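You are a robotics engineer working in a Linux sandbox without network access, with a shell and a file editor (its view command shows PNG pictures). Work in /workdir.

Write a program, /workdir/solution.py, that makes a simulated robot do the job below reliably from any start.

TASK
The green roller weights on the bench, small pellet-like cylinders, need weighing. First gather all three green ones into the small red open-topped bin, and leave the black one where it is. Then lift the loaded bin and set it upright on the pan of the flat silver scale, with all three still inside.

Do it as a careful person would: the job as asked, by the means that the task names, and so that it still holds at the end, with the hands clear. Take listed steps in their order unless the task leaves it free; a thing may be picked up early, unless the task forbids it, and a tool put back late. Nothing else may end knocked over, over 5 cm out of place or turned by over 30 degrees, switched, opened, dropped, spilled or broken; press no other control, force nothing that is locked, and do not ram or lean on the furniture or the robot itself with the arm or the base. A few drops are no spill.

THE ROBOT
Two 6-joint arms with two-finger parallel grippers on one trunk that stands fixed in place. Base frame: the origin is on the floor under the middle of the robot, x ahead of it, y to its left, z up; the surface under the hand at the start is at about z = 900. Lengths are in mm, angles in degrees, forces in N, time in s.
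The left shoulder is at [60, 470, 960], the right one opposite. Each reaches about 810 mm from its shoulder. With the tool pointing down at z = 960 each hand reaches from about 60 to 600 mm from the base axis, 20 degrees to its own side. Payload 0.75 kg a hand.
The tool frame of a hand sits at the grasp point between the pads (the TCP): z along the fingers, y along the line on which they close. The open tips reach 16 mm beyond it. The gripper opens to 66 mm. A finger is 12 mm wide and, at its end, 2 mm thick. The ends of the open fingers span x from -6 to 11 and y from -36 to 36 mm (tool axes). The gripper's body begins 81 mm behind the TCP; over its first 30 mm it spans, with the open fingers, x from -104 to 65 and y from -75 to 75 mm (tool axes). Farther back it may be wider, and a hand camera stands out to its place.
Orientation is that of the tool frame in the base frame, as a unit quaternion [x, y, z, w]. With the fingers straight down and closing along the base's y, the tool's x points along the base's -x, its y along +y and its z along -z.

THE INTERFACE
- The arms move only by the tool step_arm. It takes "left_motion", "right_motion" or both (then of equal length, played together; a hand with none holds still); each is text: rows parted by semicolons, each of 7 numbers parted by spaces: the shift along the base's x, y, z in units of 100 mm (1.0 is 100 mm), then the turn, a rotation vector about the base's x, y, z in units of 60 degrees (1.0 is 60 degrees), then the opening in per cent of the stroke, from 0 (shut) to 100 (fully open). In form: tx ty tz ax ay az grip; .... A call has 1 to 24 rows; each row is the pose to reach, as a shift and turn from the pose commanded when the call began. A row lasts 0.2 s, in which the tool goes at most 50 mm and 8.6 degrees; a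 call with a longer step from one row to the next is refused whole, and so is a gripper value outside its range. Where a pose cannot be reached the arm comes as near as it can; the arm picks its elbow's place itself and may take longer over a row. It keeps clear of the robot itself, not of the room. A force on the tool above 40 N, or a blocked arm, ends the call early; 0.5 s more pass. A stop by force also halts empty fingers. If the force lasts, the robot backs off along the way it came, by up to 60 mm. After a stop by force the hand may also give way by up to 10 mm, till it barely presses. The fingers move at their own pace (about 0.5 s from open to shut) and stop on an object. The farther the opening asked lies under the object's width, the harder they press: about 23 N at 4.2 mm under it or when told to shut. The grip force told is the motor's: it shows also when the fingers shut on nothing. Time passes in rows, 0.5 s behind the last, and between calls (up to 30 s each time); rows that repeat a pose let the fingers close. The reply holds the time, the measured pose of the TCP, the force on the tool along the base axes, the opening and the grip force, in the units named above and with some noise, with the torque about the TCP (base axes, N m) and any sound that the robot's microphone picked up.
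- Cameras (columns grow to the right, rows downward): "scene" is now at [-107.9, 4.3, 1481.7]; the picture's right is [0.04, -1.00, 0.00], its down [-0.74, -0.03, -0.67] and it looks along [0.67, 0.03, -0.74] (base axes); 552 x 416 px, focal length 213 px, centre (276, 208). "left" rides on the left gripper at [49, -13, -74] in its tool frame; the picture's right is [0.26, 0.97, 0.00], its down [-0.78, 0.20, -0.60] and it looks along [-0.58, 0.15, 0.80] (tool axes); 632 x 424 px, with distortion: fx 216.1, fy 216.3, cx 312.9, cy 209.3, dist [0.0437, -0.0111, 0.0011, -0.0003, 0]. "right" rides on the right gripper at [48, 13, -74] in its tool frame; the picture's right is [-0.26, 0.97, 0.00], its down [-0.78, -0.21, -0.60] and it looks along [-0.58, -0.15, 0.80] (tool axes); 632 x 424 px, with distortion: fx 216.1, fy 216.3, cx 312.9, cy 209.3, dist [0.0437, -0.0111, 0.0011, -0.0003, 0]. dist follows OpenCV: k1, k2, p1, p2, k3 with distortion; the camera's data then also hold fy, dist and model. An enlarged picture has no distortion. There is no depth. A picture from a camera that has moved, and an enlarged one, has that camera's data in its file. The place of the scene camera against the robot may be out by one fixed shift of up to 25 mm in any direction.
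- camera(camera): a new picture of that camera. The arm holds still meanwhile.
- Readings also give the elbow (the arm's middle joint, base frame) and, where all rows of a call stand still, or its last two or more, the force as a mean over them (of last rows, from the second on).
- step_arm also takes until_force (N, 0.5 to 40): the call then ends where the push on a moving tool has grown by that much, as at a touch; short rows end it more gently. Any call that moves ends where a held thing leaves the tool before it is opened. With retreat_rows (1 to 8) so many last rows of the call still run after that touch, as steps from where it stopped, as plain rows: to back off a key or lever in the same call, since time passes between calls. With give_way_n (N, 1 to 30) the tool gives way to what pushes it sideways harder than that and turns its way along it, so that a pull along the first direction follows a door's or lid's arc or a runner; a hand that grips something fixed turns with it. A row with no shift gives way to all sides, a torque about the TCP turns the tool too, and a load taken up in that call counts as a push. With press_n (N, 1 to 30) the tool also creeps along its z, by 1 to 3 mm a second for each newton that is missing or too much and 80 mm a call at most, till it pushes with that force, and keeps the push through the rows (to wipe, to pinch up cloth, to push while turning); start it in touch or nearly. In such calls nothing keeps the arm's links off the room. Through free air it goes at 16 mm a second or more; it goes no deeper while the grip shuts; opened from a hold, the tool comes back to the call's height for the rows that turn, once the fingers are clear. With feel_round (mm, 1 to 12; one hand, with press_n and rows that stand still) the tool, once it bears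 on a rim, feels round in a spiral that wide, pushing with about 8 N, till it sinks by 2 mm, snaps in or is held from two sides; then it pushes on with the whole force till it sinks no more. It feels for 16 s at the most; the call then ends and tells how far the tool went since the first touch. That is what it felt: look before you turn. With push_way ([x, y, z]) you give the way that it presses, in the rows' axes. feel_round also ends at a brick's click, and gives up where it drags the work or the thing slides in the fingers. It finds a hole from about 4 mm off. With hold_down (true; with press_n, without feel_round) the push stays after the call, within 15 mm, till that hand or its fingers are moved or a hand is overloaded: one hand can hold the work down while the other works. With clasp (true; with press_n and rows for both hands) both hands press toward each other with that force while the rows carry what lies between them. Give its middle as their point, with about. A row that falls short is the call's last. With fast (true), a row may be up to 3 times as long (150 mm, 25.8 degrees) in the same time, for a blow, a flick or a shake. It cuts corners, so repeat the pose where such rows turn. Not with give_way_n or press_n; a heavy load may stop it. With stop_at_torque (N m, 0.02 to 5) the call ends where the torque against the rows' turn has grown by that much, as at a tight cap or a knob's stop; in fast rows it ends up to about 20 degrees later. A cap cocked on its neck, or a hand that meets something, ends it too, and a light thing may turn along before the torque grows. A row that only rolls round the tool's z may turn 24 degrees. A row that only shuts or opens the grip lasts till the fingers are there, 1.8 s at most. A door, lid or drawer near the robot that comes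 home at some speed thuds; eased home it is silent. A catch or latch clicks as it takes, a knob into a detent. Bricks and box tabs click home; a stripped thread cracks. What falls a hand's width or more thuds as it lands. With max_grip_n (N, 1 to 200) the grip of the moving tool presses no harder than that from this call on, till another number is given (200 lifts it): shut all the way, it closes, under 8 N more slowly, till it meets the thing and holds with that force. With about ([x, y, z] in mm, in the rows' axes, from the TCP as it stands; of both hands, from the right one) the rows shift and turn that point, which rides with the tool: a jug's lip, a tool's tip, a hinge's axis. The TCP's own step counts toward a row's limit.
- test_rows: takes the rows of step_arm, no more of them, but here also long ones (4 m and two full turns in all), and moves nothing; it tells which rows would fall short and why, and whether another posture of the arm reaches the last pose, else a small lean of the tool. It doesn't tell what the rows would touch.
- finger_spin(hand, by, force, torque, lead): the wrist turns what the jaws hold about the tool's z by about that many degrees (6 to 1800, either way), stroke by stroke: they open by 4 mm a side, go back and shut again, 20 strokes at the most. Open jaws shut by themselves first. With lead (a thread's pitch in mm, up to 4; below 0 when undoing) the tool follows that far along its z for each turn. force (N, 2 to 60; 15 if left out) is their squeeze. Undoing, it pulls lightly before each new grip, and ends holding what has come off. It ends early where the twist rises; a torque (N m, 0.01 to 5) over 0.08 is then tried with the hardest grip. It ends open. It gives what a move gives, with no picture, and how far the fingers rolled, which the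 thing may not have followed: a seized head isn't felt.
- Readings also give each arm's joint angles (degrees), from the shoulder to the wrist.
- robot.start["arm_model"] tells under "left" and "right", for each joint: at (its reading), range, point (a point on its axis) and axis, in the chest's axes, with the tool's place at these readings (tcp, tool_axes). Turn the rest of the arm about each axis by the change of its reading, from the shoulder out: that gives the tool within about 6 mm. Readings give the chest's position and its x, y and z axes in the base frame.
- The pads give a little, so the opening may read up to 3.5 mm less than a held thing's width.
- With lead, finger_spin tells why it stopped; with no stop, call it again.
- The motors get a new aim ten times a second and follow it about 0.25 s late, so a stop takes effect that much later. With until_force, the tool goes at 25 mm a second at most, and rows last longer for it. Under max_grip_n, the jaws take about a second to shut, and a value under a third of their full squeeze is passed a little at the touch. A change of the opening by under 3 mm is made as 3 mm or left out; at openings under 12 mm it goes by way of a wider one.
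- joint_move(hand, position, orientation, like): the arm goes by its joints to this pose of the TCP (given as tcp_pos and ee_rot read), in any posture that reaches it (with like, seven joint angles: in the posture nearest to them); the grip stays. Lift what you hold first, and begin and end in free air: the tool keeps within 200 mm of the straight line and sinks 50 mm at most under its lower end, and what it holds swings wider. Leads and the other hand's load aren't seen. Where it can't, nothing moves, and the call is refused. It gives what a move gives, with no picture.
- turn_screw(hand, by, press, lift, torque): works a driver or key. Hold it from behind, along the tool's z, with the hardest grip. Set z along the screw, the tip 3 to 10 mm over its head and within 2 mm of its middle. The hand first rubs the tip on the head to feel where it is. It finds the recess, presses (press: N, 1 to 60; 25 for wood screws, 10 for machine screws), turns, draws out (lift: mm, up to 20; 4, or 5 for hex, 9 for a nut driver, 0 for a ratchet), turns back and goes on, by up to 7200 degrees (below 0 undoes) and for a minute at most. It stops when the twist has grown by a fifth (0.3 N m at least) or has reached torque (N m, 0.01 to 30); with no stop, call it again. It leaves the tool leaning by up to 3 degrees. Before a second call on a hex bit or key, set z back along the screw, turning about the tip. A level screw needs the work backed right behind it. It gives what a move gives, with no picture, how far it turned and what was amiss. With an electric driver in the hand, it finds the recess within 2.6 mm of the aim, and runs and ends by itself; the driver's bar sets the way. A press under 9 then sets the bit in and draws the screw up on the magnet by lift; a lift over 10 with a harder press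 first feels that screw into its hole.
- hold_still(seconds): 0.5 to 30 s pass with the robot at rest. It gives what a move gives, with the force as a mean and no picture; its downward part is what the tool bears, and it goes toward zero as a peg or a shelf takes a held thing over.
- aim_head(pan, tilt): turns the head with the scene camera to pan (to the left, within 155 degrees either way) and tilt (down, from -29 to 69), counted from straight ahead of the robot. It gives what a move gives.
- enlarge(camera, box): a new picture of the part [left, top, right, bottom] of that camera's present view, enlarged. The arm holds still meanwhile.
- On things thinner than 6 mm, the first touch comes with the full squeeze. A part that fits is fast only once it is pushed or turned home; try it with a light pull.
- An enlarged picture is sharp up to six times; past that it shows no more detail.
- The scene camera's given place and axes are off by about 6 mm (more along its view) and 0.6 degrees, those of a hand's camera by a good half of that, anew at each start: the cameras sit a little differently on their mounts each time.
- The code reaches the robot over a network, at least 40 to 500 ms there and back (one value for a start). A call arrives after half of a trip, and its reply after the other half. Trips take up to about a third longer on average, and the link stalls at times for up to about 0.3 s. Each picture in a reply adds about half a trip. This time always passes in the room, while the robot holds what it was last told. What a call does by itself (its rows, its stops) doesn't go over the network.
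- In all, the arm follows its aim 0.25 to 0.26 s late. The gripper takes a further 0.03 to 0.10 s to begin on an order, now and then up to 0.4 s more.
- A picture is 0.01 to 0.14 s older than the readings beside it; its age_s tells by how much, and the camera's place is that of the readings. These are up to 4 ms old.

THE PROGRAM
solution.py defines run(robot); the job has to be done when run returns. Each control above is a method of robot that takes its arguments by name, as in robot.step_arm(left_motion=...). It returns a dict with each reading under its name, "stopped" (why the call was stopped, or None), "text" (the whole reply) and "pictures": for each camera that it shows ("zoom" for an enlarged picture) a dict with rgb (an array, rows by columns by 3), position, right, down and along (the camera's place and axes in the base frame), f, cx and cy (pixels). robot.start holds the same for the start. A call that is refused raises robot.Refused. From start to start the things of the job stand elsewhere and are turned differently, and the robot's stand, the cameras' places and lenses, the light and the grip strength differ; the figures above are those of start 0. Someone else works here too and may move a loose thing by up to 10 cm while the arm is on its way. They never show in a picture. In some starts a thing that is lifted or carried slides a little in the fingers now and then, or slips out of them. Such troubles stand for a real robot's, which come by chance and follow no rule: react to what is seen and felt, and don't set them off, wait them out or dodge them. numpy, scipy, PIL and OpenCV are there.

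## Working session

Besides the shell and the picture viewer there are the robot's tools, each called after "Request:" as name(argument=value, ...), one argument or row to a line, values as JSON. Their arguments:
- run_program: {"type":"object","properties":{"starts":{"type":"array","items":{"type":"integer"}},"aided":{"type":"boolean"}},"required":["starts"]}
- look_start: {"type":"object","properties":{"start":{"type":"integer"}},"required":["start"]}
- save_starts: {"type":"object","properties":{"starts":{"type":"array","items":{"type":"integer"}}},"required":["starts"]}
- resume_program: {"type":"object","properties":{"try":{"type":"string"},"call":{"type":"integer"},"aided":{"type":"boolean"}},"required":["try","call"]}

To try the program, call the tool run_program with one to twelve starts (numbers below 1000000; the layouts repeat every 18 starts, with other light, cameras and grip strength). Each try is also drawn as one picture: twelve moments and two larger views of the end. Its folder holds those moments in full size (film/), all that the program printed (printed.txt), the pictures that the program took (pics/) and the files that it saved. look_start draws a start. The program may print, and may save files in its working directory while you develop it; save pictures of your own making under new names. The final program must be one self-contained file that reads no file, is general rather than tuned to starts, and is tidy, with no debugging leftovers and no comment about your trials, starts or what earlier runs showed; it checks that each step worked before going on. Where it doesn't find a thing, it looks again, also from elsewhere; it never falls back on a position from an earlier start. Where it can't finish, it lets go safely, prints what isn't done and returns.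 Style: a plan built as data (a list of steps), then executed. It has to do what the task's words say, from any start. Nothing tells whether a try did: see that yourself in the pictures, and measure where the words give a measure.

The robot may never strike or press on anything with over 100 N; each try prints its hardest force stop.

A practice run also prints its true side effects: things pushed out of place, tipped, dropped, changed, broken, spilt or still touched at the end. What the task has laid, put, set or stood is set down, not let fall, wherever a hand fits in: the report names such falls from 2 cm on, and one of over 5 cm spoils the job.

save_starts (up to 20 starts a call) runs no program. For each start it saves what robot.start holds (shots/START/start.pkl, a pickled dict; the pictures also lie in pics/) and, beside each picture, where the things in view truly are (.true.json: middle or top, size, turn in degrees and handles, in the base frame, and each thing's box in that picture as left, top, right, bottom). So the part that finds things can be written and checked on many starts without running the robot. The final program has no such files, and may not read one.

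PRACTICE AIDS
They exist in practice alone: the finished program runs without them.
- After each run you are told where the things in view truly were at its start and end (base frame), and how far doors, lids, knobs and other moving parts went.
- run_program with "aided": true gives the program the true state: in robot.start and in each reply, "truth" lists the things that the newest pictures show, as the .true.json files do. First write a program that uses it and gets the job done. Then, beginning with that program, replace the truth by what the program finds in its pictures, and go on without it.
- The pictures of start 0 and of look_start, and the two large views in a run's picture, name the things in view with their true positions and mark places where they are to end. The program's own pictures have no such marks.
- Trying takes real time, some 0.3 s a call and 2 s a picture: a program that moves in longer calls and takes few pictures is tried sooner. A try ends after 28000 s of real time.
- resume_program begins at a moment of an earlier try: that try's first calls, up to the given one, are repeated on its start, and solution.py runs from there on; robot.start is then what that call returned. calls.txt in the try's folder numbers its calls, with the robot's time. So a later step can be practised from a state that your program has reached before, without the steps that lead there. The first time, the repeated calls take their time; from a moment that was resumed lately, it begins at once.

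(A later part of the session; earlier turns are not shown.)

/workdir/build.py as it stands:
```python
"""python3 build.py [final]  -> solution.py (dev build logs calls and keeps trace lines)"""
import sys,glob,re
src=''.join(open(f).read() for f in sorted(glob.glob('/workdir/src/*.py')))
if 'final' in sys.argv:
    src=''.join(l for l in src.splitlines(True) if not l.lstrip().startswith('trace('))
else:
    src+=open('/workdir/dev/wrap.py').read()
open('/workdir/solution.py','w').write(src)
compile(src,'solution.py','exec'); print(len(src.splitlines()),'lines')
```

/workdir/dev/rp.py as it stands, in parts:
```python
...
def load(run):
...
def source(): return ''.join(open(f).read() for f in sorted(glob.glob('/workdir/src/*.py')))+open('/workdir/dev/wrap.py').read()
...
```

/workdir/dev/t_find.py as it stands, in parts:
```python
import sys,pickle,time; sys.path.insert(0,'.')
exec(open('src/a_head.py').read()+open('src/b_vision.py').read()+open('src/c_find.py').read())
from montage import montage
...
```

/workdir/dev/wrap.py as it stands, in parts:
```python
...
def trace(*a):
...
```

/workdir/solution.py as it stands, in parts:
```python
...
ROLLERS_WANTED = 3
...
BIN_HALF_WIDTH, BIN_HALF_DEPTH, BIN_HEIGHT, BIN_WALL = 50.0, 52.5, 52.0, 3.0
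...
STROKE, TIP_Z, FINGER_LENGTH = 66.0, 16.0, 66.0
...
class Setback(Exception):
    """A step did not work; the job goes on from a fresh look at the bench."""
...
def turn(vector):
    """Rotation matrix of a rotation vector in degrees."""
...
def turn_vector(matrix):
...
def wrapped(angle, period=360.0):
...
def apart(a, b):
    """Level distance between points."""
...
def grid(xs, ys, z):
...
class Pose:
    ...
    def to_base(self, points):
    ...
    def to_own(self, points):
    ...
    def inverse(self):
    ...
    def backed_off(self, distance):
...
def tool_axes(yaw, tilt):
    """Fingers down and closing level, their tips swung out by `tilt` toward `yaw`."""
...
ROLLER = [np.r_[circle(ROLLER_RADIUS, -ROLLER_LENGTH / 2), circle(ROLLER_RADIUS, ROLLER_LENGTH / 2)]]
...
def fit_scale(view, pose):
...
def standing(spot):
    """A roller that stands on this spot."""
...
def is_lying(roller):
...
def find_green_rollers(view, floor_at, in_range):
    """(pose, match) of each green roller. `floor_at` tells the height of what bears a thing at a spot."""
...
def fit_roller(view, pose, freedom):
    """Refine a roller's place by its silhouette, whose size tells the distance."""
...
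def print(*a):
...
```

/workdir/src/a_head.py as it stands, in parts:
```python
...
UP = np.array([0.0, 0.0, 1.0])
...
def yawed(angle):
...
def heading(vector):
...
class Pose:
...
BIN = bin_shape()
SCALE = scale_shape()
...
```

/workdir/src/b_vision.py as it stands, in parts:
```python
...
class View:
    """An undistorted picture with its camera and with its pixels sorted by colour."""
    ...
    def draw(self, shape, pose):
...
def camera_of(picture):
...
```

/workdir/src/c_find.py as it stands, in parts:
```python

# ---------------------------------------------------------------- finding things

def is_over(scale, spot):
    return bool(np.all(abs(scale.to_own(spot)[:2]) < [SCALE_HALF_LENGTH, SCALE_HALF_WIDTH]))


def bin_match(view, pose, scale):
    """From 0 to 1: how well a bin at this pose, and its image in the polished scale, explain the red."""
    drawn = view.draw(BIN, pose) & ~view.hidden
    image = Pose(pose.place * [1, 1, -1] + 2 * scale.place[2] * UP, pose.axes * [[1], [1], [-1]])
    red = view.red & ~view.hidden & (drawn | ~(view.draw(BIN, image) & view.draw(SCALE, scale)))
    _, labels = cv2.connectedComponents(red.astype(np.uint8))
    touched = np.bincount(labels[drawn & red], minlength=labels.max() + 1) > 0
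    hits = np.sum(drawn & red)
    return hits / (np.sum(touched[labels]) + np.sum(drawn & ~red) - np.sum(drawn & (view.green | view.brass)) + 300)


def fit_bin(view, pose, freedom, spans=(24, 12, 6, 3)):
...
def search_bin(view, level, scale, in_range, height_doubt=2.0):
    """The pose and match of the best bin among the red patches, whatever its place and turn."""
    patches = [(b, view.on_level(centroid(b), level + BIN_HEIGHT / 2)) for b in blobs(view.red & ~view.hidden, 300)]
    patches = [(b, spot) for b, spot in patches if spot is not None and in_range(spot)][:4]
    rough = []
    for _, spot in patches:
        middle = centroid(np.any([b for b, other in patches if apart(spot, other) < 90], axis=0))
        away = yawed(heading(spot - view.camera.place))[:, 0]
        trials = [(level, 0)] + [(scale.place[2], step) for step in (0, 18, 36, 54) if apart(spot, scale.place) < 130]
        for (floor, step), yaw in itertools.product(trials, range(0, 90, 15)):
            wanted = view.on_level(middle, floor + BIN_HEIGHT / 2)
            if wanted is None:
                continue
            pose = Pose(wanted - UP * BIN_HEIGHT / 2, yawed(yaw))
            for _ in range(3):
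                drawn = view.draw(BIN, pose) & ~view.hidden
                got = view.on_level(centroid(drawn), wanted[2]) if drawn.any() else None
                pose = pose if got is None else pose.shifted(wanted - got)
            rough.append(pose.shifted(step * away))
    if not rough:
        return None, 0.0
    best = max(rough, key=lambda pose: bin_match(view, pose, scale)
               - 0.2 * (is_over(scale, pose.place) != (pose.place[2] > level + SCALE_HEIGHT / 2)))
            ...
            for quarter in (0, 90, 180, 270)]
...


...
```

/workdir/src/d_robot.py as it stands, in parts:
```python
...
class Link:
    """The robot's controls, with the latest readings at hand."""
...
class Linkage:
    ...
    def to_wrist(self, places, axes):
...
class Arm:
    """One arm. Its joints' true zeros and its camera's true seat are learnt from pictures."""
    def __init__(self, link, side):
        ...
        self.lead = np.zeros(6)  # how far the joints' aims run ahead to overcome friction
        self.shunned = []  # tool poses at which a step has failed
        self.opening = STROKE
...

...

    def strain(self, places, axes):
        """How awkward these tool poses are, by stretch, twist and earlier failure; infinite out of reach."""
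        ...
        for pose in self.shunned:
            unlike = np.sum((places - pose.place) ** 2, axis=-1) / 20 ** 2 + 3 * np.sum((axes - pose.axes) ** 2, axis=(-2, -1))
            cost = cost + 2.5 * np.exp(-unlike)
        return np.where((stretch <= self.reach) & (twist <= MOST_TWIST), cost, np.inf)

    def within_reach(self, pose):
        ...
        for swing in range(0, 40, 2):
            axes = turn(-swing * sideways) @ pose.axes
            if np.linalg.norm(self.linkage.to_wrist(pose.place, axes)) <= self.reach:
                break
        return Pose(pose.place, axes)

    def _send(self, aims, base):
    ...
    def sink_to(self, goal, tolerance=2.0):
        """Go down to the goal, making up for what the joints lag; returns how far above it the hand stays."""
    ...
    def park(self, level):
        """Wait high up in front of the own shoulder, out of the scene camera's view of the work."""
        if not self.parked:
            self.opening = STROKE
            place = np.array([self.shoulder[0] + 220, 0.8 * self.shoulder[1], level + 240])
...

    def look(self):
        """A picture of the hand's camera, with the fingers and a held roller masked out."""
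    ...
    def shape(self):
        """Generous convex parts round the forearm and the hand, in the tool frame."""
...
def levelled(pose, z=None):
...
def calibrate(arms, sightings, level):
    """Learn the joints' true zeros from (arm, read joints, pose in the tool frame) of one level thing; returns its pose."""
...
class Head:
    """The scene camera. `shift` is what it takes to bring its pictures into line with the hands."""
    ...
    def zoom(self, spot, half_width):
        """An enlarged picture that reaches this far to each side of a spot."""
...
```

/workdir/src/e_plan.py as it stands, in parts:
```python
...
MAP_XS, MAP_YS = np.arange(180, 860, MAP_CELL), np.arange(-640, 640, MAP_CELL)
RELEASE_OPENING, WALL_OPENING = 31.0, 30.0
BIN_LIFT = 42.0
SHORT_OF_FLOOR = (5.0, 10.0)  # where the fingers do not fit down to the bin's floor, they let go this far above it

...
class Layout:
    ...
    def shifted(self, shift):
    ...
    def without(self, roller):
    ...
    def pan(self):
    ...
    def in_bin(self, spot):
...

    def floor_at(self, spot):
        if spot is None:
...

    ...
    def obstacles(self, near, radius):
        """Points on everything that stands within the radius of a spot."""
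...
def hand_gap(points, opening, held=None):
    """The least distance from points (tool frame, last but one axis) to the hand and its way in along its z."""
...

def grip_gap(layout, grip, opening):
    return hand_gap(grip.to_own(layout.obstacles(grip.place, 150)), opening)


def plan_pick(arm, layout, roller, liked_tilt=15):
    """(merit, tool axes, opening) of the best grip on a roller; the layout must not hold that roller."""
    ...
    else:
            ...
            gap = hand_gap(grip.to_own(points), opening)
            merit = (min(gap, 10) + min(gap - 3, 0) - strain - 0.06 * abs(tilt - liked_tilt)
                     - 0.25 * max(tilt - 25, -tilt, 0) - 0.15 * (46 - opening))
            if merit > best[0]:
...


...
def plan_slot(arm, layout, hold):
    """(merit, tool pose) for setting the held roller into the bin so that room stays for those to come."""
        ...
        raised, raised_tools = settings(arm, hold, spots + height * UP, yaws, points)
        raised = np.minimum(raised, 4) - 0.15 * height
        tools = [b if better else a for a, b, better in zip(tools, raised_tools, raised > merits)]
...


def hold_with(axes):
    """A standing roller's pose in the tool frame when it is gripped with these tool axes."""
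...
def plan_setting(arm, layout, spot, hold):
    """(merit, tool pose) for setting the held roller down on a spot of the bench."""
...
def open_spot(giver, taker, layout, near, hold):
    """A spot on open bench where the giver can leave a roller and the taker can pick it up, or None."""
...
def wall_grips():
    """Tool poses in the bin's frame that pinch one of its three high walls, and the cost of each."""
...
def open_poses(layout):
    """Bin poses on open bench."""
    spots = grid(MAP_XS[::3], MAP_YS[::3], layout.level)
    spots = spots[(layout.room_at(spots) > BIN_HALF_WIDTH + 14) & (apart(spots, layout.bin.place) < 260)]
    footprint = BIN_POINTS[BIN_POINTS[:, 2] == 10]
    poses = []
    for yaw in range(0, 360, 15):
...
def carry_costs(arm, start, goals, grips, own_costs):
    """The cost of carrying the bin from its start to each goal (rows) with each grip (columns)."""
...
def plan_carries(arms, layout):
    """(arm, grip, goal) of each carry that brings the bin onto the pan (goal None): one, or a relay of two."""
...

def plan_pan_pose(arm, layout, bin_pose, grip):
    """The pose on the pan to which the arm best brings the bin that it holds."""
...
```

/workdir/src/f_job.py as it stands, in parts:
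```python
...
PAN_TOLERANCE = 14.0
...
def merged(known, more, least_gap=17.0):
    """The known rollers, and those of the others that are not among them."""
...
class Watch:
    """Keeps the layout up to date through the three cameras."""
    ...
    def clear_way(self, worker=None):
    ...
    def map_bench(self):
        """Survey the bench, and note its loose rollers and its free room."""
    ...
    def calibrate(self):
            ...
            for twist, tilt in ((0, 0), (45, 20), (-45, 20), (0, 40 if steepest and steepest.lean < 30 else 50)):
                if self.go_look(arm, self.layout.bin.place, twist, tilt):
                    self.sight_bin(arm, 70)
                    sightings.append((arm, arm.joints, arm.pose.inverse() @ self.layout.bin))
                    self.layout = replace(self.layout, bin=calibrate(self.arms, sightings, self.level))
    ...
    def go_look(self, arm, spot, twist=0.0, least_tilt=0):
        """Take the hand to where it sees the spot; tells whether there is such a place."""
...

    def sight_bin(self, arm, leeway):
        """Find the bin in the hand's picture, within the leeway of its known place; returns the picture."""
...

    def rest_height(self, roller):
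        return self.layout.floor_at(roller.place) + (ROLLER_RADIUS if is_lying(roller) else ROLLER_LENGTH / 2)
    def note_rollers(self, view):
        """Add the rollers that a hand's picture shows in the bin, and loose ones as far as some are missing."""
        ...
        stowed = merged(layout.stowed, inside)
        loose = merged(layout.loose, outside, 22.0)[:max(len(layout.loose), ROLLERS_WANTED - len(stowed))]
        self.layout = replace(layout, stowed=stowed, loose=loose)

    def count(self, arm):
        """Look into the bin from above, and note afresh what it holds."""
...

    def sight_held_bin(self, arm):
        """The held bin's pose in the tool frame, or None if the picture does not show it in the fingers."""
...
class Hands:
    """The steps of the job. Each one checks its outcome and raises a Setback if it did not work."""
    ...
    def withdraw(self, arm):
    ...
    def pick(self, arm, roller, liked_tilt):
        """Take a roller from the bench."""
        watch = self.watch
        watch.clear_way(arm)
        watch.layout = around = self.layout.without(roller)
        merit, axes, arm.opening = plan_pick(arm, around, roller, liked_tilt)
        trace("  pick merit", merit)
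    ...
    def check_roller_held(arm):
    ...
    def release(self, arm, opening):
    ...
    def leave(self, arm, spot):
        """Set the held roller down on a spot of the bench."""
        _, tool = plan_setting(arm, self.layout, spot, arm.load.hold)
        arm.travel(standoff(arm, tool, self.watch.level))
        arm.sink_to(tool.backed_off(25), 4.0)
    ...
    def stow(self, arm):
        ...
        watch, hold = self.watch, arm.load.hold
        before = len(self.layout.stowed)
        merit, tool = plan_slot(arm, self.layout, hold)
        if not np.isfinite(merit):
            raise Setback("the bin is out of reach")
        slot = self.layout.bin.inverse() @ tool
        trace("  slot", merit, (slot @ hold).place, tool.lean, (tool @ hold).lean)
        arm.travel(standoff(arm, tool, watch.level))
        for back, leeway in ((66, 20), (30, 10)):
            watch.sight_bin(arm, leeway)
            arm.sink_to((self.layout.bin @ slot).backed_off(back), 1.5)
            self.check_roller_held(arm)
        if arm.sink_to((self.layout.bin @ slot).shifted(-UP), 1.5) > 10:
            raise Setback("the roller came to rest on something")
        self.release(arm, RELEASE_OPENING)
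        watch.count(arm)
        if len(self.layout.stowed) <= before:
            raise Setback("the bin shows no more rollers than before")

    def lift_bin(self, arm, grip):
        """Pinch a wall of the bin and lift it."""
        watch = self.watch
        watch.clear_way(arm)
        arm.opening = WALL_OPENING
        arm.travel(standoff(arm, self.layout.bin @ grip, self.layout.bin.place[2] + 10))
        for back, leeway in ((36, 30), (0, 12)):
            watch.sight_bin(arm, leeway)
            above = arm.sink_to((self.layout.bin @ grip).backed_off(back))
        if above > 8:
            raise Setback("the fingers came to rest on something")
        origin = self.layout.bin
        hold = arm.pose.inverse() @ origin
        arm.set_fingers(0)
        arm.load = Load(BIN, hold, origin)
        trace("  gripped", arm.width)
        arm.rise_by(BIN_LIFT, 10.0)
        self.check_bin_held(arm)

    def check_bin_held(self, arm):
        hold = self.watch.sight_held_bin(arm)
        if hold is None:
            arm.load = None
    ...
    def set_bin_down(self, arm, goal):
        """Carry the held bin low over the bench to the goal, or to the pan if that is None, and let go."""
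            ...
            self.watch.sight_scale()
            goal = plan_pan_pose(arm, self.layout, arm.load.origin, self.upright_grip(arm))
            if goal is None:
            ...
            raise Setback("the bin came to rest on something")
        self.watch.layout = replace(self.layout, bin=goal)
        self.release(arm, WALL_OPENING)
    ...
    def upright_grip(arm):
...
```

```bash
cd /workdir && cat dev/t_onscale.py; cat > dev/t_onscale2.py <<'E'
"""scene fits of the bin on the scale: last enlarged picture of each finished run"""
import sys,builtins,time,re
sys.path.insert(0,'/workdir/dev'); sys.path.insert(0,'/workdir')
from rp import *
exec(source()); P=builtins.print
for run in sorted(os.listdir('/workdir/runs')):
    if not re.match(sys.argv[1],run): continue
    T=open(f'/workdir/runs/{run}/trace.txt').read().splitlines()
    nums=lambda s:np.array([float(v) for v in re.findall(r'-?\d+\.?\d*',s)])
    cal=[l for l in T if ' calibrated ' in l]
    if not cal: continue
    c=nums(cal[-1]); shift,level=c[1:4],c[6]
    sb=[l for l in T if 'scene bin [' in l][-1]; call=int(sb.split()[0])
    sc=nums([l for l in T if '  scale [' in l][-1]); hb=nums([l for l in T if 'hand bin' in l][-1])
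    scale=Pose(sc[1:4],yawed(sc[4]))
    if not is_over(scale,hb[4:7]): continue
    p=load(run)[1][call][2]['pictures']['zoom']; view=View(p,camera_of(p).shifted(shift))
    t=time.time()
    pose,m=search_bin(view,level,scale,on_bench,2.0)
    fin=fit_bin(view,pose,[20,20,4,3,3,5],(8,4,3))
    P(run,np.round(pose.place-hb[4:7],1),'%.2f'%m,np.round(fin.place-hb[4:7],1),'%.2f lean %.1f yaw %.0f'%(bin_match(view,fin,scale),fin.lean,heading(fin.axes[:,0])),'true-ish match %.2f'%max(bin_match(view,fit_bin(view,Pose(np.r_[hb[4:6],scale.place[2]],fin.axes@yawed(q)),[8,8,.5,.5,.5,3],(6,3)),scale) for q in (0,90,180,270)),'%.1fs'%(time.time()-t))
E
python3 dev/t_onscale2.py 00[5-7]
```

```text
import sys,time; sys.path.insert(0,'dev')
from rp import *
exec(source())
np.set_printoptions(precision=1,suppress=True)
for run,c,shift,tb in (('006_start3',173,[-8.1,-9,-5],(521,210,177)),('006_start7',167,[2.4,10.2,-16.1],(526,118,87)),('006_start9',171,[-10.9,24.1,-4.6],(466,172,2))):
    st,log,_=load(run); V=[View(p,camera_of(p).shifted(np.array(shift))) for p in (log[i][2]['pictures']['zoom'] for i in (c-2,c-1,c))]
    lv={'006_start3':903,'006_start7':900.7,'006_start9':896.1}[run]
    S=[search_scale(v,lv,MAP_XS,MAP_YS) for v in V[:2]]; builtins.print(run,[(s.place,m) for s,m in S]); sc=max(S,key=lambda x:x[1])[0]
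    for v in V:
        t=time.time(); p,m=search_bin(v,lv,sc,on_bench)
        if p: 
            q=fit_bin(v,p,[20,20,6,3,3,5],(4,3))
            builtins.print('  ',p.place,'%.1f %.1f %.3f'%(heading(p.axes[:,0]),p.lean,m),q.place,'%.1f %.1f %.3f'%(heading(q.axes[:,0]),q.lean,bin_match(v,q,sc)),tb,'%.1fs'%(time.time()-t))Traceback (most recent call last):
  File "/workdir/dev/t_onscale2.py", line 8, in <module>
    T=open(f'/workdir/runs/{run}/trace.txt').read().splitlines()
      ~~~~^^^^^^^^^^^^^^^^^^^^^^^^^^^^^^^^^^
FileNotFoundError: [Errno 2] No such file or directory: '/workdir/runs/005_start0/trace.txt'
```

```bash
cd /workdir && python3 dev/t_onscale2.py 007
```

```text
007_start19 [ 6.3  3.3 -0.6] 0.98 [ 6.9  3.5 -1.1] 0.98 lean 2.3 yaw 176 true-ish match 0.98 0.3s
007_start21 [1.4 0.6 1.5] 0.98 [1.9 0.8 1.1] 0.98 lean 1.7 yaw 177 true-ish match 0.98 0.4s
007_start24 [-3.  -1.9  1.5] 0.97 [-3.5 -2.1  2. ] 0.97 lean 1.1 yaw -89 true-ish match 0.97 0.3s
007_start25 [-52.3  -8.   10.7] 0.90 [-55.3  -8.7  13.2] 0.89 lean 1.5 yaw -90 true-ish match 0.88 0.4s
007_start31 [ 1.2 -5.5  5.8] 0.97 [ 0.8 -5.6  6.2] 0.97 lean 1.0 yaw -89 true-ish match 0.91 0.3s
```

```bash
cd /workdir && cat > dev/t_x.py <<'E'
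import sys,builtins,time,re
sys.path.insert(0,'/workdir/dev'); sys.path.insert(0,'/workdir')
from rp import *
exec(source()); P=builtins.print
outs=[]
for run in ('007_start25','007_start31'):
    T=open(f'/workdir/runs/{run}/trace.txt').read().splitlines()
    nums=lambda s:np.array([float(v) for v in re.findall(r'-?\d+\.?\d*',s)])
    c=nums([l for l in T if ' calibrated ' in l][-1]); shift,level=c[1:4],c[6]
    sb=[l for l in T if 'scene bin [' in l][-1]; call=int(sb.split()[0])
    sc=nums([l for l in T if '  scale [' in l][-1]); hb=nums([l for l in T if 'hand bin' in l][-1])
    scale=Pose(sc[1:4],yawed(sc[4]))
    p=load(run)[1][call][2]['pictures']['zoom']; view=View(p,camera_of(p).shifted(shift))
    pose=Pose(np.r_[hb[4:6],scale.place[2]],yawed(-90))
    f=fit_bin(view,pose,[8,8,.5,.5,.5,3],(6,3)); P(f.place,bin_match(view,pose,scale),bin_match(view,f,scale))
    image = Pose(f.place * [1, 1, -1] + 2 * scale.place[2] * UP, f.axes * [[1], [1], [-1]])
    im=view.rgb.astype(np.uint8).copy(); im[view.red]=(255,0,255); im[view.silver]//=2
    for m,c in ((view.draw(BIN,f),(255,255,0)),(view.draw(BIN,image),(0,255,255)),(view.draw(SCALE,scale),(0,255,0))):
        cv2.drawContours(im,cv2.findContours(m.astype(np.uint8),cv2.RETR_LIST,cv2.CHAIN_APPROX_NONE)[0],-1,c,1)
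    outs.append(im)
    sm=cv2.GaussianBlur(view.rgb,(0,0),1)+4; P(np.round(np.log(sm[200:380:10,280,0]/sm[200:380:10,280,1]),2))
h=min(o.shape[0] for o in outs); cv2.imwrite('m1.png',np.hstack([o[:h] for o in outs])[...,::-1])
E
python3 dev/t_x.py
```

```text
[528.21058577 106.84774562 916.60133206] 0.7283944720417781 0.7503363444166827
[ 1.27  1.27  1.27  1.27  1.25  1.26  1.24  1.25  0.98  1.07  1.08  1.05
  1.04  0.98  0.94  0.61 -0.05 -0.06]
[426.20672746 203.39431247 915.91358362] 0.8839541361663535 0.8988144179508262
[0.01 1.14 1.42 1.48 1.44 1.4  1.32 1.29 1.29 1.28 1.24 1.29 1.24 1.24
 1.23 1.04 1.07 1.04]
```

View /workdir/m1.png

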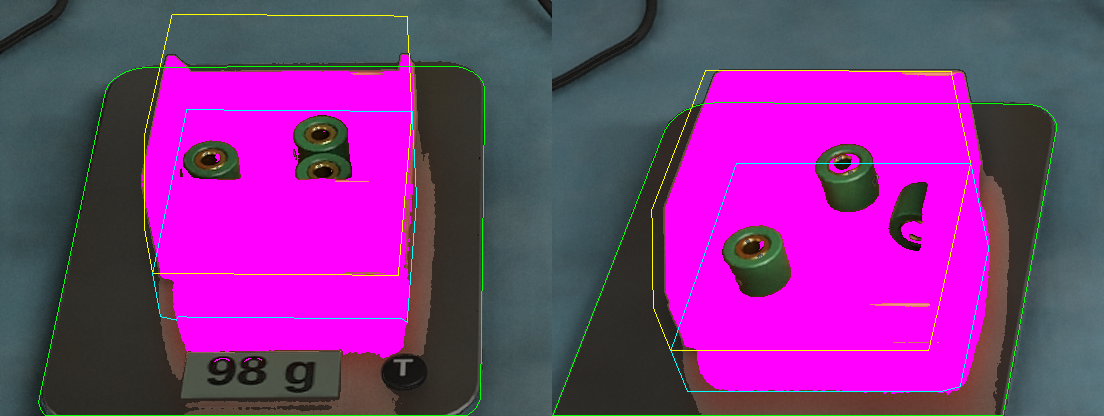

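```bash
cd /workdir && python3 - <<'E'
p='src/c_find.py'; s=open(p).read()
s=s.replace('''    image = Pose(pose.place * [1, 1, -1] + 2 * scale.place[2] * UP, pose.axes * [[1], [1], [-1]])
''','''    image = Pose(pose.place * [1, 1, -1] + 2 * scale.place[2] * UP, pose.axes * [[1], [1], [-1]] * MIRROR_BLUR)
''')
s=s.replace('''# ---------------------------------------------------------------- finding things

''','''# ---------------------------------------------------------------- finding things

MIRROR_BLUR = [1.1, 1.1, 1.25]  # by which the bin's image in the scale looks larger than the bin


''')
s=s.replace("itertools.product(trials, range(0, 90, 15))","itertools.product(trials, range(0, 360, 18))")
open(p,'w').write(s)
E
python3 dev/t_onscale2.py 007; python3 dev/t_onscale.py
```

```text
007_start19 [ 6.7  3.5 -1. ] 0.98 [ 6.7  3.5 -0.9] 0.98 lean 2.2 yaw 176 true-ish match 0.98 0.5s
007_start21 [1.3 0.6 1.6] 0.98 [1.8 0.8 1.1] 0.98 lean 1.6 yaw 177 true-ish match 0.98 0.4s
007_start24 [-3.  -1.9  1.6] 0.97 [-3.4 -2.   2. ] 0.97 lean 1.2 yaw -89 true-ish match 0.97 0.5s
007_start25 [ 1.1 -4.5 -1.4] 0.94 [ 0.4 -4.8 -1.5] 0.95 lean 1.5 yaw 90 true-ish match 0.89 0.4s
007_start31 [ 1.2 -5.5  5.8] 0.97 [ 0.7 -5.7  6.3] 0.97 lean 1.0 yaw -89 true-ish match 0.92 0.5s
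006_start3 [(array([500. , 219.8, 921. ]), np.float32(0.7159557)), (array([ 245. , -340.8,  921. ]), np.float32(0.28012586))]
   [517.  219.5 921.9] 176.9 0.3 0.933 [516.8 219.4 921.9] 176.4 1.3 0.933 (521, 210, 177) 0.4s
   [234.9  72.1 903. ] 90.0 0.0 0.081 [234.9  72.1 903. ] 90.0 0.0 0.081 (521, 210, 177) 0.1s
   [516.5 218.8 921.6] 176.4 1.2 0.979 [517.4 219.2 920.9] 176.1 1.7 0.979 (521, 210, 177) 0.4s
006_start7 [(array([507.8, 119.6, 918.7]), np.float32(0.74597156)), (array([508.2, 119.6, 918.7]), np.float32(0.40511668))]
   [492.1 131.  918. ] -93.7 0.4 0.835 [491.7 131.3 918.4] -92.8 1.6 0.838 (526, 118, 87) 0.7s
   [490.4 129.3 920.4] 173.4 0.5 0.824 [487.6 127.1 922.4] 175.7 2.2 0.804 (526, 118, 87) 0.5s
   [531.4 128.1 916.8] 86.8 0.8 0.948 [529.5 127.5 917.7] 87.1 1.6 0.953 (526, 118, 87) 0.7s
006_start9 [(array([452.8, 162.6, 914.1]), np.float32(0.72911304)), (array([457.3, 162.3, 914.1]), np.float32(0.3252259))]
   [465.5 176.6 914.5] 1.5 0.5 0.936 [468.2 177.  912.3] 1.2 1.6 0.937 (466, 172, 2) 0.4s
   [487.7 170.7 914.1] 90.0 0.0 0.326 [487.7 170.7 914.1] 90.0 0.0 0.326 (466, 172, 2) 0.4s
   [461.7 174.7 917.3] 1.7 0.9 0.981 [461.6 174.6 917.3] 1.7 0.9 0.981 (466, 172, 2) 0.4s
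```

```bash
cd /workdir && python3 - <<'E'
def sub(s,a,b):
    assert s.count(a)==1,(s.count(a),a)
    return s.replace(a,b)
p='src/d_robot.py'; s=open(p).read()
s=sub(s,'''            unlike = np.sum((places - pose.place) ** 2, axis=-1) / 20 ** 2 + 3 * np.sum((axes - pose.axes) ** 2, axis=(-2, -1))
''','''            unlike = (apart(pose.to_own(places), 0) / 25) ** 2 + 3 * np.sum((axes - pose.axes) ** 2, axis=(-2, -1))
''')
s=sub(s,"self.shunned = []  # tool poses at which a step has failed","self.shunned = []  # tool poses in which a step failed; another way in is preferred")
open(p,'w').write(s)

p='src/e_plan.py'; s=open(p).read()
s=sub(s,"SHORT_OF_FLOOR = (5.0, 10.0)","SHORT_OF_FLOOR = (7.0, 14.0)")
s=sub(s,"raised = np.minimum(raised, 4) - 0.15 * height","raised = np.minimum(raised, 2) - 0.1 * height")
s=sub(s,'''    def floor_at(self, spot):''','''    def bin_between(self, a, b):
        half = np.array([BIN_HALF_WIDTH, BIN_HALF_DEPTH, BIN_HEIGHT / 2])
        return bool(np.all(abs(self.bin.to_own(np.linspace(a, b, 20)) - half * UP) < half, axis=1).any())

    def floor_at(self, spot):''')
s=sub(s,'''def grip_gap(layout, grip, opening):
    return hand_gap(grip.to_own(layout.obstacles(grip.place, 150)), opening)


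''','')
s=sub(s,'''            merit = (min(gap, 10) + min(gap - 3, 0) - strain - 0.06 * abs(tilt - liked_tilt)
''','''            unseen = layout.bin_between(roller.place, grip.backed_off(24).to_base(arm.seat.place))
            merit = (min(gap, 10) + min(gap - 3, 0) - strain - 2 * unseen - 0.06 * abs(tilt - liked_tilt)
''')
s=sub(s,'''    """Bin poses on open bench."""
    spots = grid(MAP_XS[::3], MAP_YS[::3], layout.level)
''','''    """Bin poses on open bench."""
    spots = grid(MAP_XS[::3], MAP_YS[::3], layout.level)
    for roller in layout.loose:
        spots = spots[apart(spots, roller.place) > 105]
''')
s=sub(s,'''def plan_pan_pose(''','''def plan_fetch(arms, layout):
    """(arm, grip, goal) of a carry that brings a far bin well within reach; none if there is no such carry."""
    grips, own_costs = wall_grips()
    stops, best = open_poses(layout), (np.inf, [])
    for arm in arms if stops else ():
        far = np.maximum(apart([stop.place for stop in stops], arm.shoulder), 560)
        costs = carry_costs(arm, layout.bin, stops, grips, own_costs) + 0.1 * far[:, None]
        costs[far > apart(layout.bin.place, arm.shoulder) - 30] = np.inf
        i, j = np.unravel_index(costs.argmin(), costs.shape)
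        if costs[i, j] < best[0]:
            best = (costs[i, j], [(arm, grips[j], stops[i])])
    return best[1]


def plan_pan_pose(''')
open(p,'w').write(s)

p='src/f_job.py'; s=open(p).read()
# calibration: a failed sighting is left out
s=sub(s,'''                if self.go_look(arm, self.layout.bin.place, twist, tilt):
                    self.sight_bin(arm, 70)
                    sightings''','''                if self.go_look(arm, self.layout.bin.place, twist, tilt) and self.find_bin(arm, arm.look()):
                    sightings''')
a=s.index("    def sight_bin(self"); b=s.index("    def rest_height(")
s=s[:a]+'''    def find_bin(self, arm, view):
        """Look for the bin in a hand's picture, at or near its known place; tells whether it is there."""
        known, scale = self.layout.bin, self.layout.scale
        freedom = [8, 8, 3, 1.2, 1.2, 5] if self.calibrated else [20, 20, 10, 4, 4, 5]
        pose = fit_bin(view, known, freedom, (32, 20, 10, 5, 3))
        if bin_match(view, pose, scale) < 0.88:
            found, _ = search_bin(view, self.level, scale, lambda spot: apart(spot, known.place) < 170, freedom[2])
            if found is not None:
                turned = wrapped(heading(found.axes[:, 0]) - heading(known.axes[:, 0]), 90)
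                alike = fit_bin(view, Pose(found.place, yawed(turned) @ known.axes), freedom)
                pose = max(pose, alike, found, key=lambda p: bin_match(view, p, scale) - 0.04 * (p is found))
        match = bin_match(view, pose, scale)
        trace("  hand bin", arm.side, arm.pose.place, pose.place, pose.place - known.place, turn_vector(pose.axes @ known.axes.T), match)
        if match > 0.7:
            self.layout = replace(self.layout, bin=levelled(pose) if self.calibrated and pose.lean < 5 else pose)
        return match > 0.7

    def sight_bin(self, arm, leeway):
        """Bring the bin's pose up to date through the hand's camera; it must be within the leeway of the known one."""
        known = self.layout.bin
        if not self.find_bin(arm, arm.look()):
            raise Setback("the hand's camera does not find the bin")
        change = known.inverse() @ self.layout.bin
        if apart(change.place, 0) > leeway or abs(heading(change.axes[:, 0])) > 20:
            raise Setback("the bin was moved")

    def sight_roller(self, arm, known, leeway):
        """Find a roller in the hand's picture, within the leeway of its known place, which stands if the bin hides it."""
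        view = arm.look()
        drawn = view.draw(ROLLER, known)
        if np.sum(drawn & view.red) > 0.4 * drawn.sum() and self.layout.bin_between(known.place, view.camera.place):
            trace("  hand roller hidden")
            return known
        layout = self.layout.shifted((known.place[2] - self.rest_height(known)) * UP)
        found = [r for r, match in find_green_rollers(view, layout.floor_at, lambda spot: apart(spot, known.place) < 60)
                 if match > 0.3]
        roller = min(found, key=lambda r: apart(r.place, known.place), default=None)
        if roller is None or apart(roller.place, known.place) > leeway:
            raise Setback("the roller is not where it was")
        roller = fit_roller(view, roller, [8, 8, 5])
        trace("  hand roller", arm.side, roller.place, roller.place - known.place, arm.pose.to_own(roller.place), is_lying(roller))
        return roller

'''+s[b:]
s=sub(s,'''        loose = merged(layout.loose, outside, 22.0)[:max(len(layout.loose), ROLLERS_WANTED - len(stowed))]
''','''        loose = tuple(r for r in layout.loose if not layout.in_bin(r.place))
        loose = merged(loose, outside, 22.0)[:max(len(loose), ROLLERS_WANTED - len(stowed))]
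''')
a=s.index("    def count(self"); b=s.index("    def sight_held_bin(")
s=s[:a]+'''    def count(self, arm, wanted=0):
        """Look into the bin and note afresh what it holds; from other sides too, until so many rollers are seen."""
        self.layout, seen = replace(self.layout, stowed=()), False
        for twist in (0, 55, -55):
            aimed_at = self.layout.bin.place
            view = arm.look() if self.go_look(arm, aimed_at, twist) else None
            if view is not None and self.find_bin(arm, view):
                seen = True
                self.note_rollers(view)
                if len(self.layout.stowed) >= wanted and apart(self.layout.bin.place, aimed_at) < 30:
                    return
        if not seen:
            raise Setback("the hand's camera does not find the bin")

    def take_stock(self):
        """Map the bench and look into the bin; where rollers are missing, look for them from elsewhere."""
        if not self.calibrated:
            self.calibrate()
        self.map_bench()
        nearest, other = sorted(self.arms, key=lambda arm: apart(arm.shoulder, self.layout.bin.place))
        self.count(nearest, ROLLERS_WANTED - len(self.layout.loose))
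        middle = self.layout.bin.place
        lookouts = [(nearest, middle + [70, 0, 0]), (other, middle), (other, middle + [70, 0, 0])]
        lookouts += [(self.arms[int(y < 0)], np.array([x, y, self.level]))
                     for y in (80, -80, 260, -260, 440, -440) for x in (400, 530)]
        for arm, spot in lookouts:
            if len(self.layout.stowed) + len(self.layout.loose) < ROLLERS_WANTED and self.go_look(arm, spot):
                view = arm.look()
                if apart(spot, middle) < 100:
                    self.find_bin(arm, view)
                self.note_rollers(view)

    def sight_scale(self):
        view = self.zoom(self.layout.scale.place, 260)
        scale = fit_scale(view, self.layout.scale)
        top = view.draw(SCALE, scale) & ~view.hidden
        trace("  scale again", scale.place - self.layout.scale.place, np.sum(top & view.bench) / (top.sum() + 1))
        if np.sum(top & view.bench) > 0.1 * top.sum():
            raise Setback("the scale was moved")
        self.layout = replace(self.layout, scale=scale)

'''+s[b:]
s=sub(s,'''        _, tool = plan_setting(arm, self.layout, spot, arm.load.hold)
''','''        merit, tool = plan_setting(arm, self.layout, spot, arm.load.hold)
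        if not np.isfinite(merit):
            raise Setback("the spot is out of reach")
''')
s=sub(s,'''        for back, leeway in ((66, 20), (30, 10)):
            watch.sight_bin(arm, leeway)
            arm.sink_to((self.layout.bin @ slot).backed_off(back), 1.5)
            self.check_roller_held(arm)
''','''        for back, leeway in ((66, 20), (30, 10)):
            self.check_roller_held(arm)
            watch.sight_bin(arm, leeway)
            arm.sink_to((self.layout.bin @ slot).backed_off(back), 1.5)
''')
s=sub(s,'''        watch.count(arm)
        if len(self.layout.stowed) <= before:''','''        watch.count(arm, before + 1)
        if len(self.layout.stowed) <= before:''')
s=sub(s,'''        watch.clear_way(arm)
        arm.opening = WALL_OPENING
''','''        if arm.stretch(self.layout.bin @ grip) > arm.reach + 8:
            raise Setback("the bin is out of reach")
        watch.clear_way(arm)
        arm.opening = WALL_OPENING
''')
s=sub(s,"arm.load.origin, self.upright_grip(arm))","arm.load.origin, arm.load.hold.inverse())")
a=s.index("        self.watch.layout = replace(self.layout, bin=goal)")
s=s[:a]+'''        before = len(self.layout.stowed)
        self.watch.layout = replace(self.layout, bin=goal)
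        self.release(arm, WALL_OPENING)
        self.watch.count(arm, before)
        if len(self.layout.stowed) < before:
            raise Setback("the bin shows fewer rollers than before")

    def put_back(self, arm):
        """Set the held roller down where it came from, or on open bench if that place is cramped."""
        self.withdraw(arm)
        origin, hold = np.r_[arm.load.origin.place[:2], self.watch.level], arm.load.hold
        spot = open_spot(arm, arm, self.layout, origin, hold) if plan_setting(arm, self.layout, origin, hold)[0] < 4 else None
        self.leave(arm, origin if spot is None else spot)

    def make_safe(self):
        """After a setback: set down what is held, and take the hands up."""
        for arm in (arm for arm in self.watch.arms if not arm.parked):
            arm.shunned.append(arm.pose)
            if arm.load is not None and arm.load.shape is BIN:
                self.check_bin_held(arm)
                self.set_bin_down(arm, arm.load.origin)
            elif arm.load is not None and arm.has_roller:
                self.put_back(arm)
            else:
                self.release(arm, max(arm.opening, WALL_OPENING))

    def let_go(self):
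        """The last resort: lower what is held straight down until it rests, and open."""
        for arm in (arm for arm in self.watch.arms if arm.load is not None):
            held = arm.pose @ arm.load.hold
            lowest = held.to_base(np.concatenate(arm.load.shape))[:, 2].min()
            floor = self.layout.scale.place[2] if is_over(self.layout.scale, held.place) else self.watch.level
            arm.sink_to(arm.pose.shifted((floor - lowest) * UP))
            self.release(arm, RELEASE_OPENING)


# ---------------------------------------------------------------- the plan

MOST_ROUNDS = 6
MOST_EMPTY_PLANS = 2


@dataclass(frozen=True)
class Step:
    what: str
    action: object
    arguments: tuple = ()


def gathering_steps(hands, stower, helper, layout, tilt):
    """Each loose roller goes into the bin, by way of the helper's hand if the stowing hand cannot reach it."""
    steps = []
    for _ in layout.loose[:ROLLERS_WANTED - len(layout.stowed)]:
        picks = [(plan_pick(stower, layout.without(r), r, tilt)[0], r) for r in layout.loose]
        merit, roller = max(picks, key=lambda pick: pick[0])
        layout = layout.without(roller)
        if merit < 2:
            other_merit, axes, _ = plan_pick(helper, layout, roller)
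            spot = open_spot(helper, stower, layout, roller.place, hold_with(axes)) if other_merit > merit else None
            if spot is not None:
                steps += [Step("pick up a far roller", hands.pick, (helper, roller, 15)),
                          Step("leave it for the other hand", hands.leave, (helper, spot))]
                roller = standing(spot)
        steps += [Step("pick up a roller", hands.pick, (stower, roller, tilt)),
                  Step("set it into the bin", hands.stow, (stower,))]
    return steps


def carrying_steps(hands, carries):
    steps = []
    for arm, grip, goal in carries:
        steps += [Step("lift the bin", hands.lift_bin, (arm, grip)),
                  Step("set it on the pan" if goal is None else "set it down nearer", hands.set_bin_down, (arm, goal))]
    return steps


def build_plan(hands, arms, layout):
    """The steps that lead from this layout toward the finished job, as far as the things that were found allow."""
    steps = []
    if len(layout.stowed) < ROLLERS_WANTED and layout.loose:
        slots = [(*plan_slot(arm, layout, hold_with(tool_axes(0, 20))), arm) for arm in arms]
        merit, slot, stower = max(slots, key=lambda entry: entry[0] - 0.01 * apart(entry[2].shoulder, layout.bin.place))
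        trace("  first slot", merit)
        fetch = plan_fetch(arms, layout) if merit < -2 else []
        if fetch or not np.isfinite(merit):
            return carrying_steps(hands, fetch)
        steps = gathering_steps(hands, stower, next(arm for arm in arms if arm is not stower), layout, slot.lean)
    if len(layout.stowed) + len(layout.loose) >= ROLLERS_WANTED:
        steps += carrying_steps(hands, plan_carries(arms, replace(layout, loose=())))
    return steps


def not_done(layout):
    """What is still to do, in words."""
    if layout is None:
        return ["the bin and the scale were not found"]
    left = []
    if len(layout.stowed) < ROLLERS_WANTED:
        left.append(f"only {len(layout.stowed)} of {ROLLERS_WANTED} green rollers are seen in the bin")
    if apart(layout.bin.place, layout.pan.place) > PAN_TOLERANCE or layout.bin.lean > 5:
        left.append("the bin does not stand on the pan")
    return left


def attempt(step):
    """Run a step; tells whether it worked."""
    trace(step.what)
    try:
        step.action(*step.arguments)
    except Setback as setback:
        print(f"{step.what}: {setback}")
        return False
    return True


def run(robot):
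    link = Link(robot)
    arms = [Arm(link, side) for side in ("left", "right")]
    watch = Watch(Head(link), arms)
    hands = Hands(watch)
    take_stock = Step("take stock", watch.take_stock)
    recovery = [Step("set down what is held", hands.make_safe)] * 3 + [Step("let go", hands.let_go)]
    empty_plans = 0
    for _ in range(MOST_ROUNDS):
        worked = attempt(take_stock)
        if worked:
            if not not_done(watch.layout) or empty_plans == MOST_EMPTY_PLANS:
                break
            plan = build_plan(hands, arms, watch.layout)
            empty_plans += not plan
            worked = all(attempt(step) for step in plan)
        if not worked and not any(attempt(step) for step in recovery):
            break
    attempt(Step("take the hands clear", watch.clear_way))
    left = not_done(watch.layout)
    print("Not done: " + "; ".join(left) if left else "Done: the bin stands on the pan with the three green rollers.")
'''
open(p,'w').write(s)

p='src/d_robot.py'; s=open(p).read()
s=sub(s,'''    def strain(self, places, axes):''','''    def stretch(self, pose):
        return np.linalg.norm(self.linkage.to_wrist(pose.place, pose.axes))

    def strain(self, places, axes):''')
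s=sub(s,'''            axes = turn(-swing * sideways) @ pose.axes
            if np.linalg.norm(self.linkage.to_wrist(pose.place, axes)) <= self.reach:
                break
        return Pose(pose.place, axes)
''','''            swung = Pose(pose.place, turn(-swing * sideways) @ pose.axes)
            if self.stretch(swung) <= self.reach:
                break
        return swung
''')
s=sub(s,'''        if not self.parked:
            self.opening = STROKE''','''        if not self.parked and self.load is None:
            self.opening = STROKE''')
open(p,'w').write(s)
E
python3 dev/t_slot.py; python3 build.py; python3 -m pyflakes solution.py 2>/dev/null | head
```

```text
 0 l 570   6.9 gap 7.4 t20 z 0 e52 |   5.6 gap 6.7 t15 z 1 e52 |   3.1 gap 6.0 t 5 z 3 e44 1.0s
 1 l 593   6.5 gap 6.6 t25 z 0 e50 |   4.7 gap 6.5 t25 z 0 e42 |   1.3 gap 4.9 t15 z 9 e44 0.7s
 2 l 577   6.1 gap 6.8 t25 z 0 e50 |   4.2 gap 4.7 t25 z 0 e59 |   1.3 gap 5.0 t10 z10 e50 0.8s
 3 l 646   1.3 gap 5.6 t35 z 9 e38 |   1.3 gap 5.0 t30 z 8 e36 |   1.5 gap 4.0 t20 z 1 e30 0.3s
 4 l 526   7.4 gap10.4 t15 z 0 e58 |   5.7 gap 6.1 t15 z 0 e65 |   5.2 gap 8.2 t 5 z 3 e51 1.4s
 5 l 459   7.4 gap10.4 t15 z 0 e79 |   5.8 gap 7.5 t 0 z 3 e74 |   5.5 gap 7.5 t 0 z 3 e66 1.2s
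 6 r 616   5.7 gap 6.6 t25 z 0 e39 |   2.8 gap 4.7 t25 z 0 e37 |   1.3 gap 4.2 t20 z 8 e38 0.4s
 7 r 661   1.3 gap 4.7 t35 z 9 e33 |   0.2 gap 3.2 t35 z16 e42 |  -0.9 gap 1.3 t30 z15 e43 0.2s
 8 l 579   6.8 gap 7.7 t25 z 1 e51 |   4.9 gap 5.2 t20 z 0 e54 |   1.3 gap 3.9 t10 z 9 e49 0.7s
 9 r 578   6.4 gap 7.2 t20 z 0 e45 |   5.6 gap 7.3 t15 z 1 e43 |   2.1 gap 3.1 t25 z 1 e46 0.7s
10 l 506   7.5 gap 7.6 t10 z 0 e59 |   7.0 gap 7.1 t10 z 0 e69 |   3.7 gap 4.9 t10 z 0 e52 1.3s
11 l 627   4.2 gap 6.0 t25 z 0 e31 |   1.5 gap 3.2 t20 z 1 e38 |   1.3 gap 2.8 t30 z 8 e49 0.3s
12 l 555   6.8 gap 7.8 t10 z 0 e45 |   3.4 gap 5.1 t10 z 0 e44 |   2.9 gap 5.3 t 0 z 2 e48 0.7s
13 r 566   7.2 gap 7.9 t15 z 0 e46 |   6.8 gap 7.2 t15 z 0 e54 |   1.7 gap 3.3 t25 z 2 e47 0.7s
14 l 553   7.1 gap 7.8 t10 z 0 e46 |   3.2 gap 5.1 t10 z 0 e46 |   3.2 gap 5.2 t 5 z 1 e49 0.8s
15 l 559   6.7 gap 7.4 t20 z 0 e54 |   5.7 gap 6.7 t15 z 1 e60 |   3.3 gap 6.0 t 5 z 3 e47 1.0s
16 l 590   5.4 gap 6.0 t20 z 0 e46 |   1.3 gap 3.6 t25 z 8 e44 |   5.1 gap 5.6 t20 z 0 e58 0.6s
17 r 619   4.7 gap 7.1 t25 z 0 e28 |   3.0 gap 4.6 t25 z 0 e38 |   1.6 gap 3.3 t25 z 0 e41 0.4s
1616 lines
```

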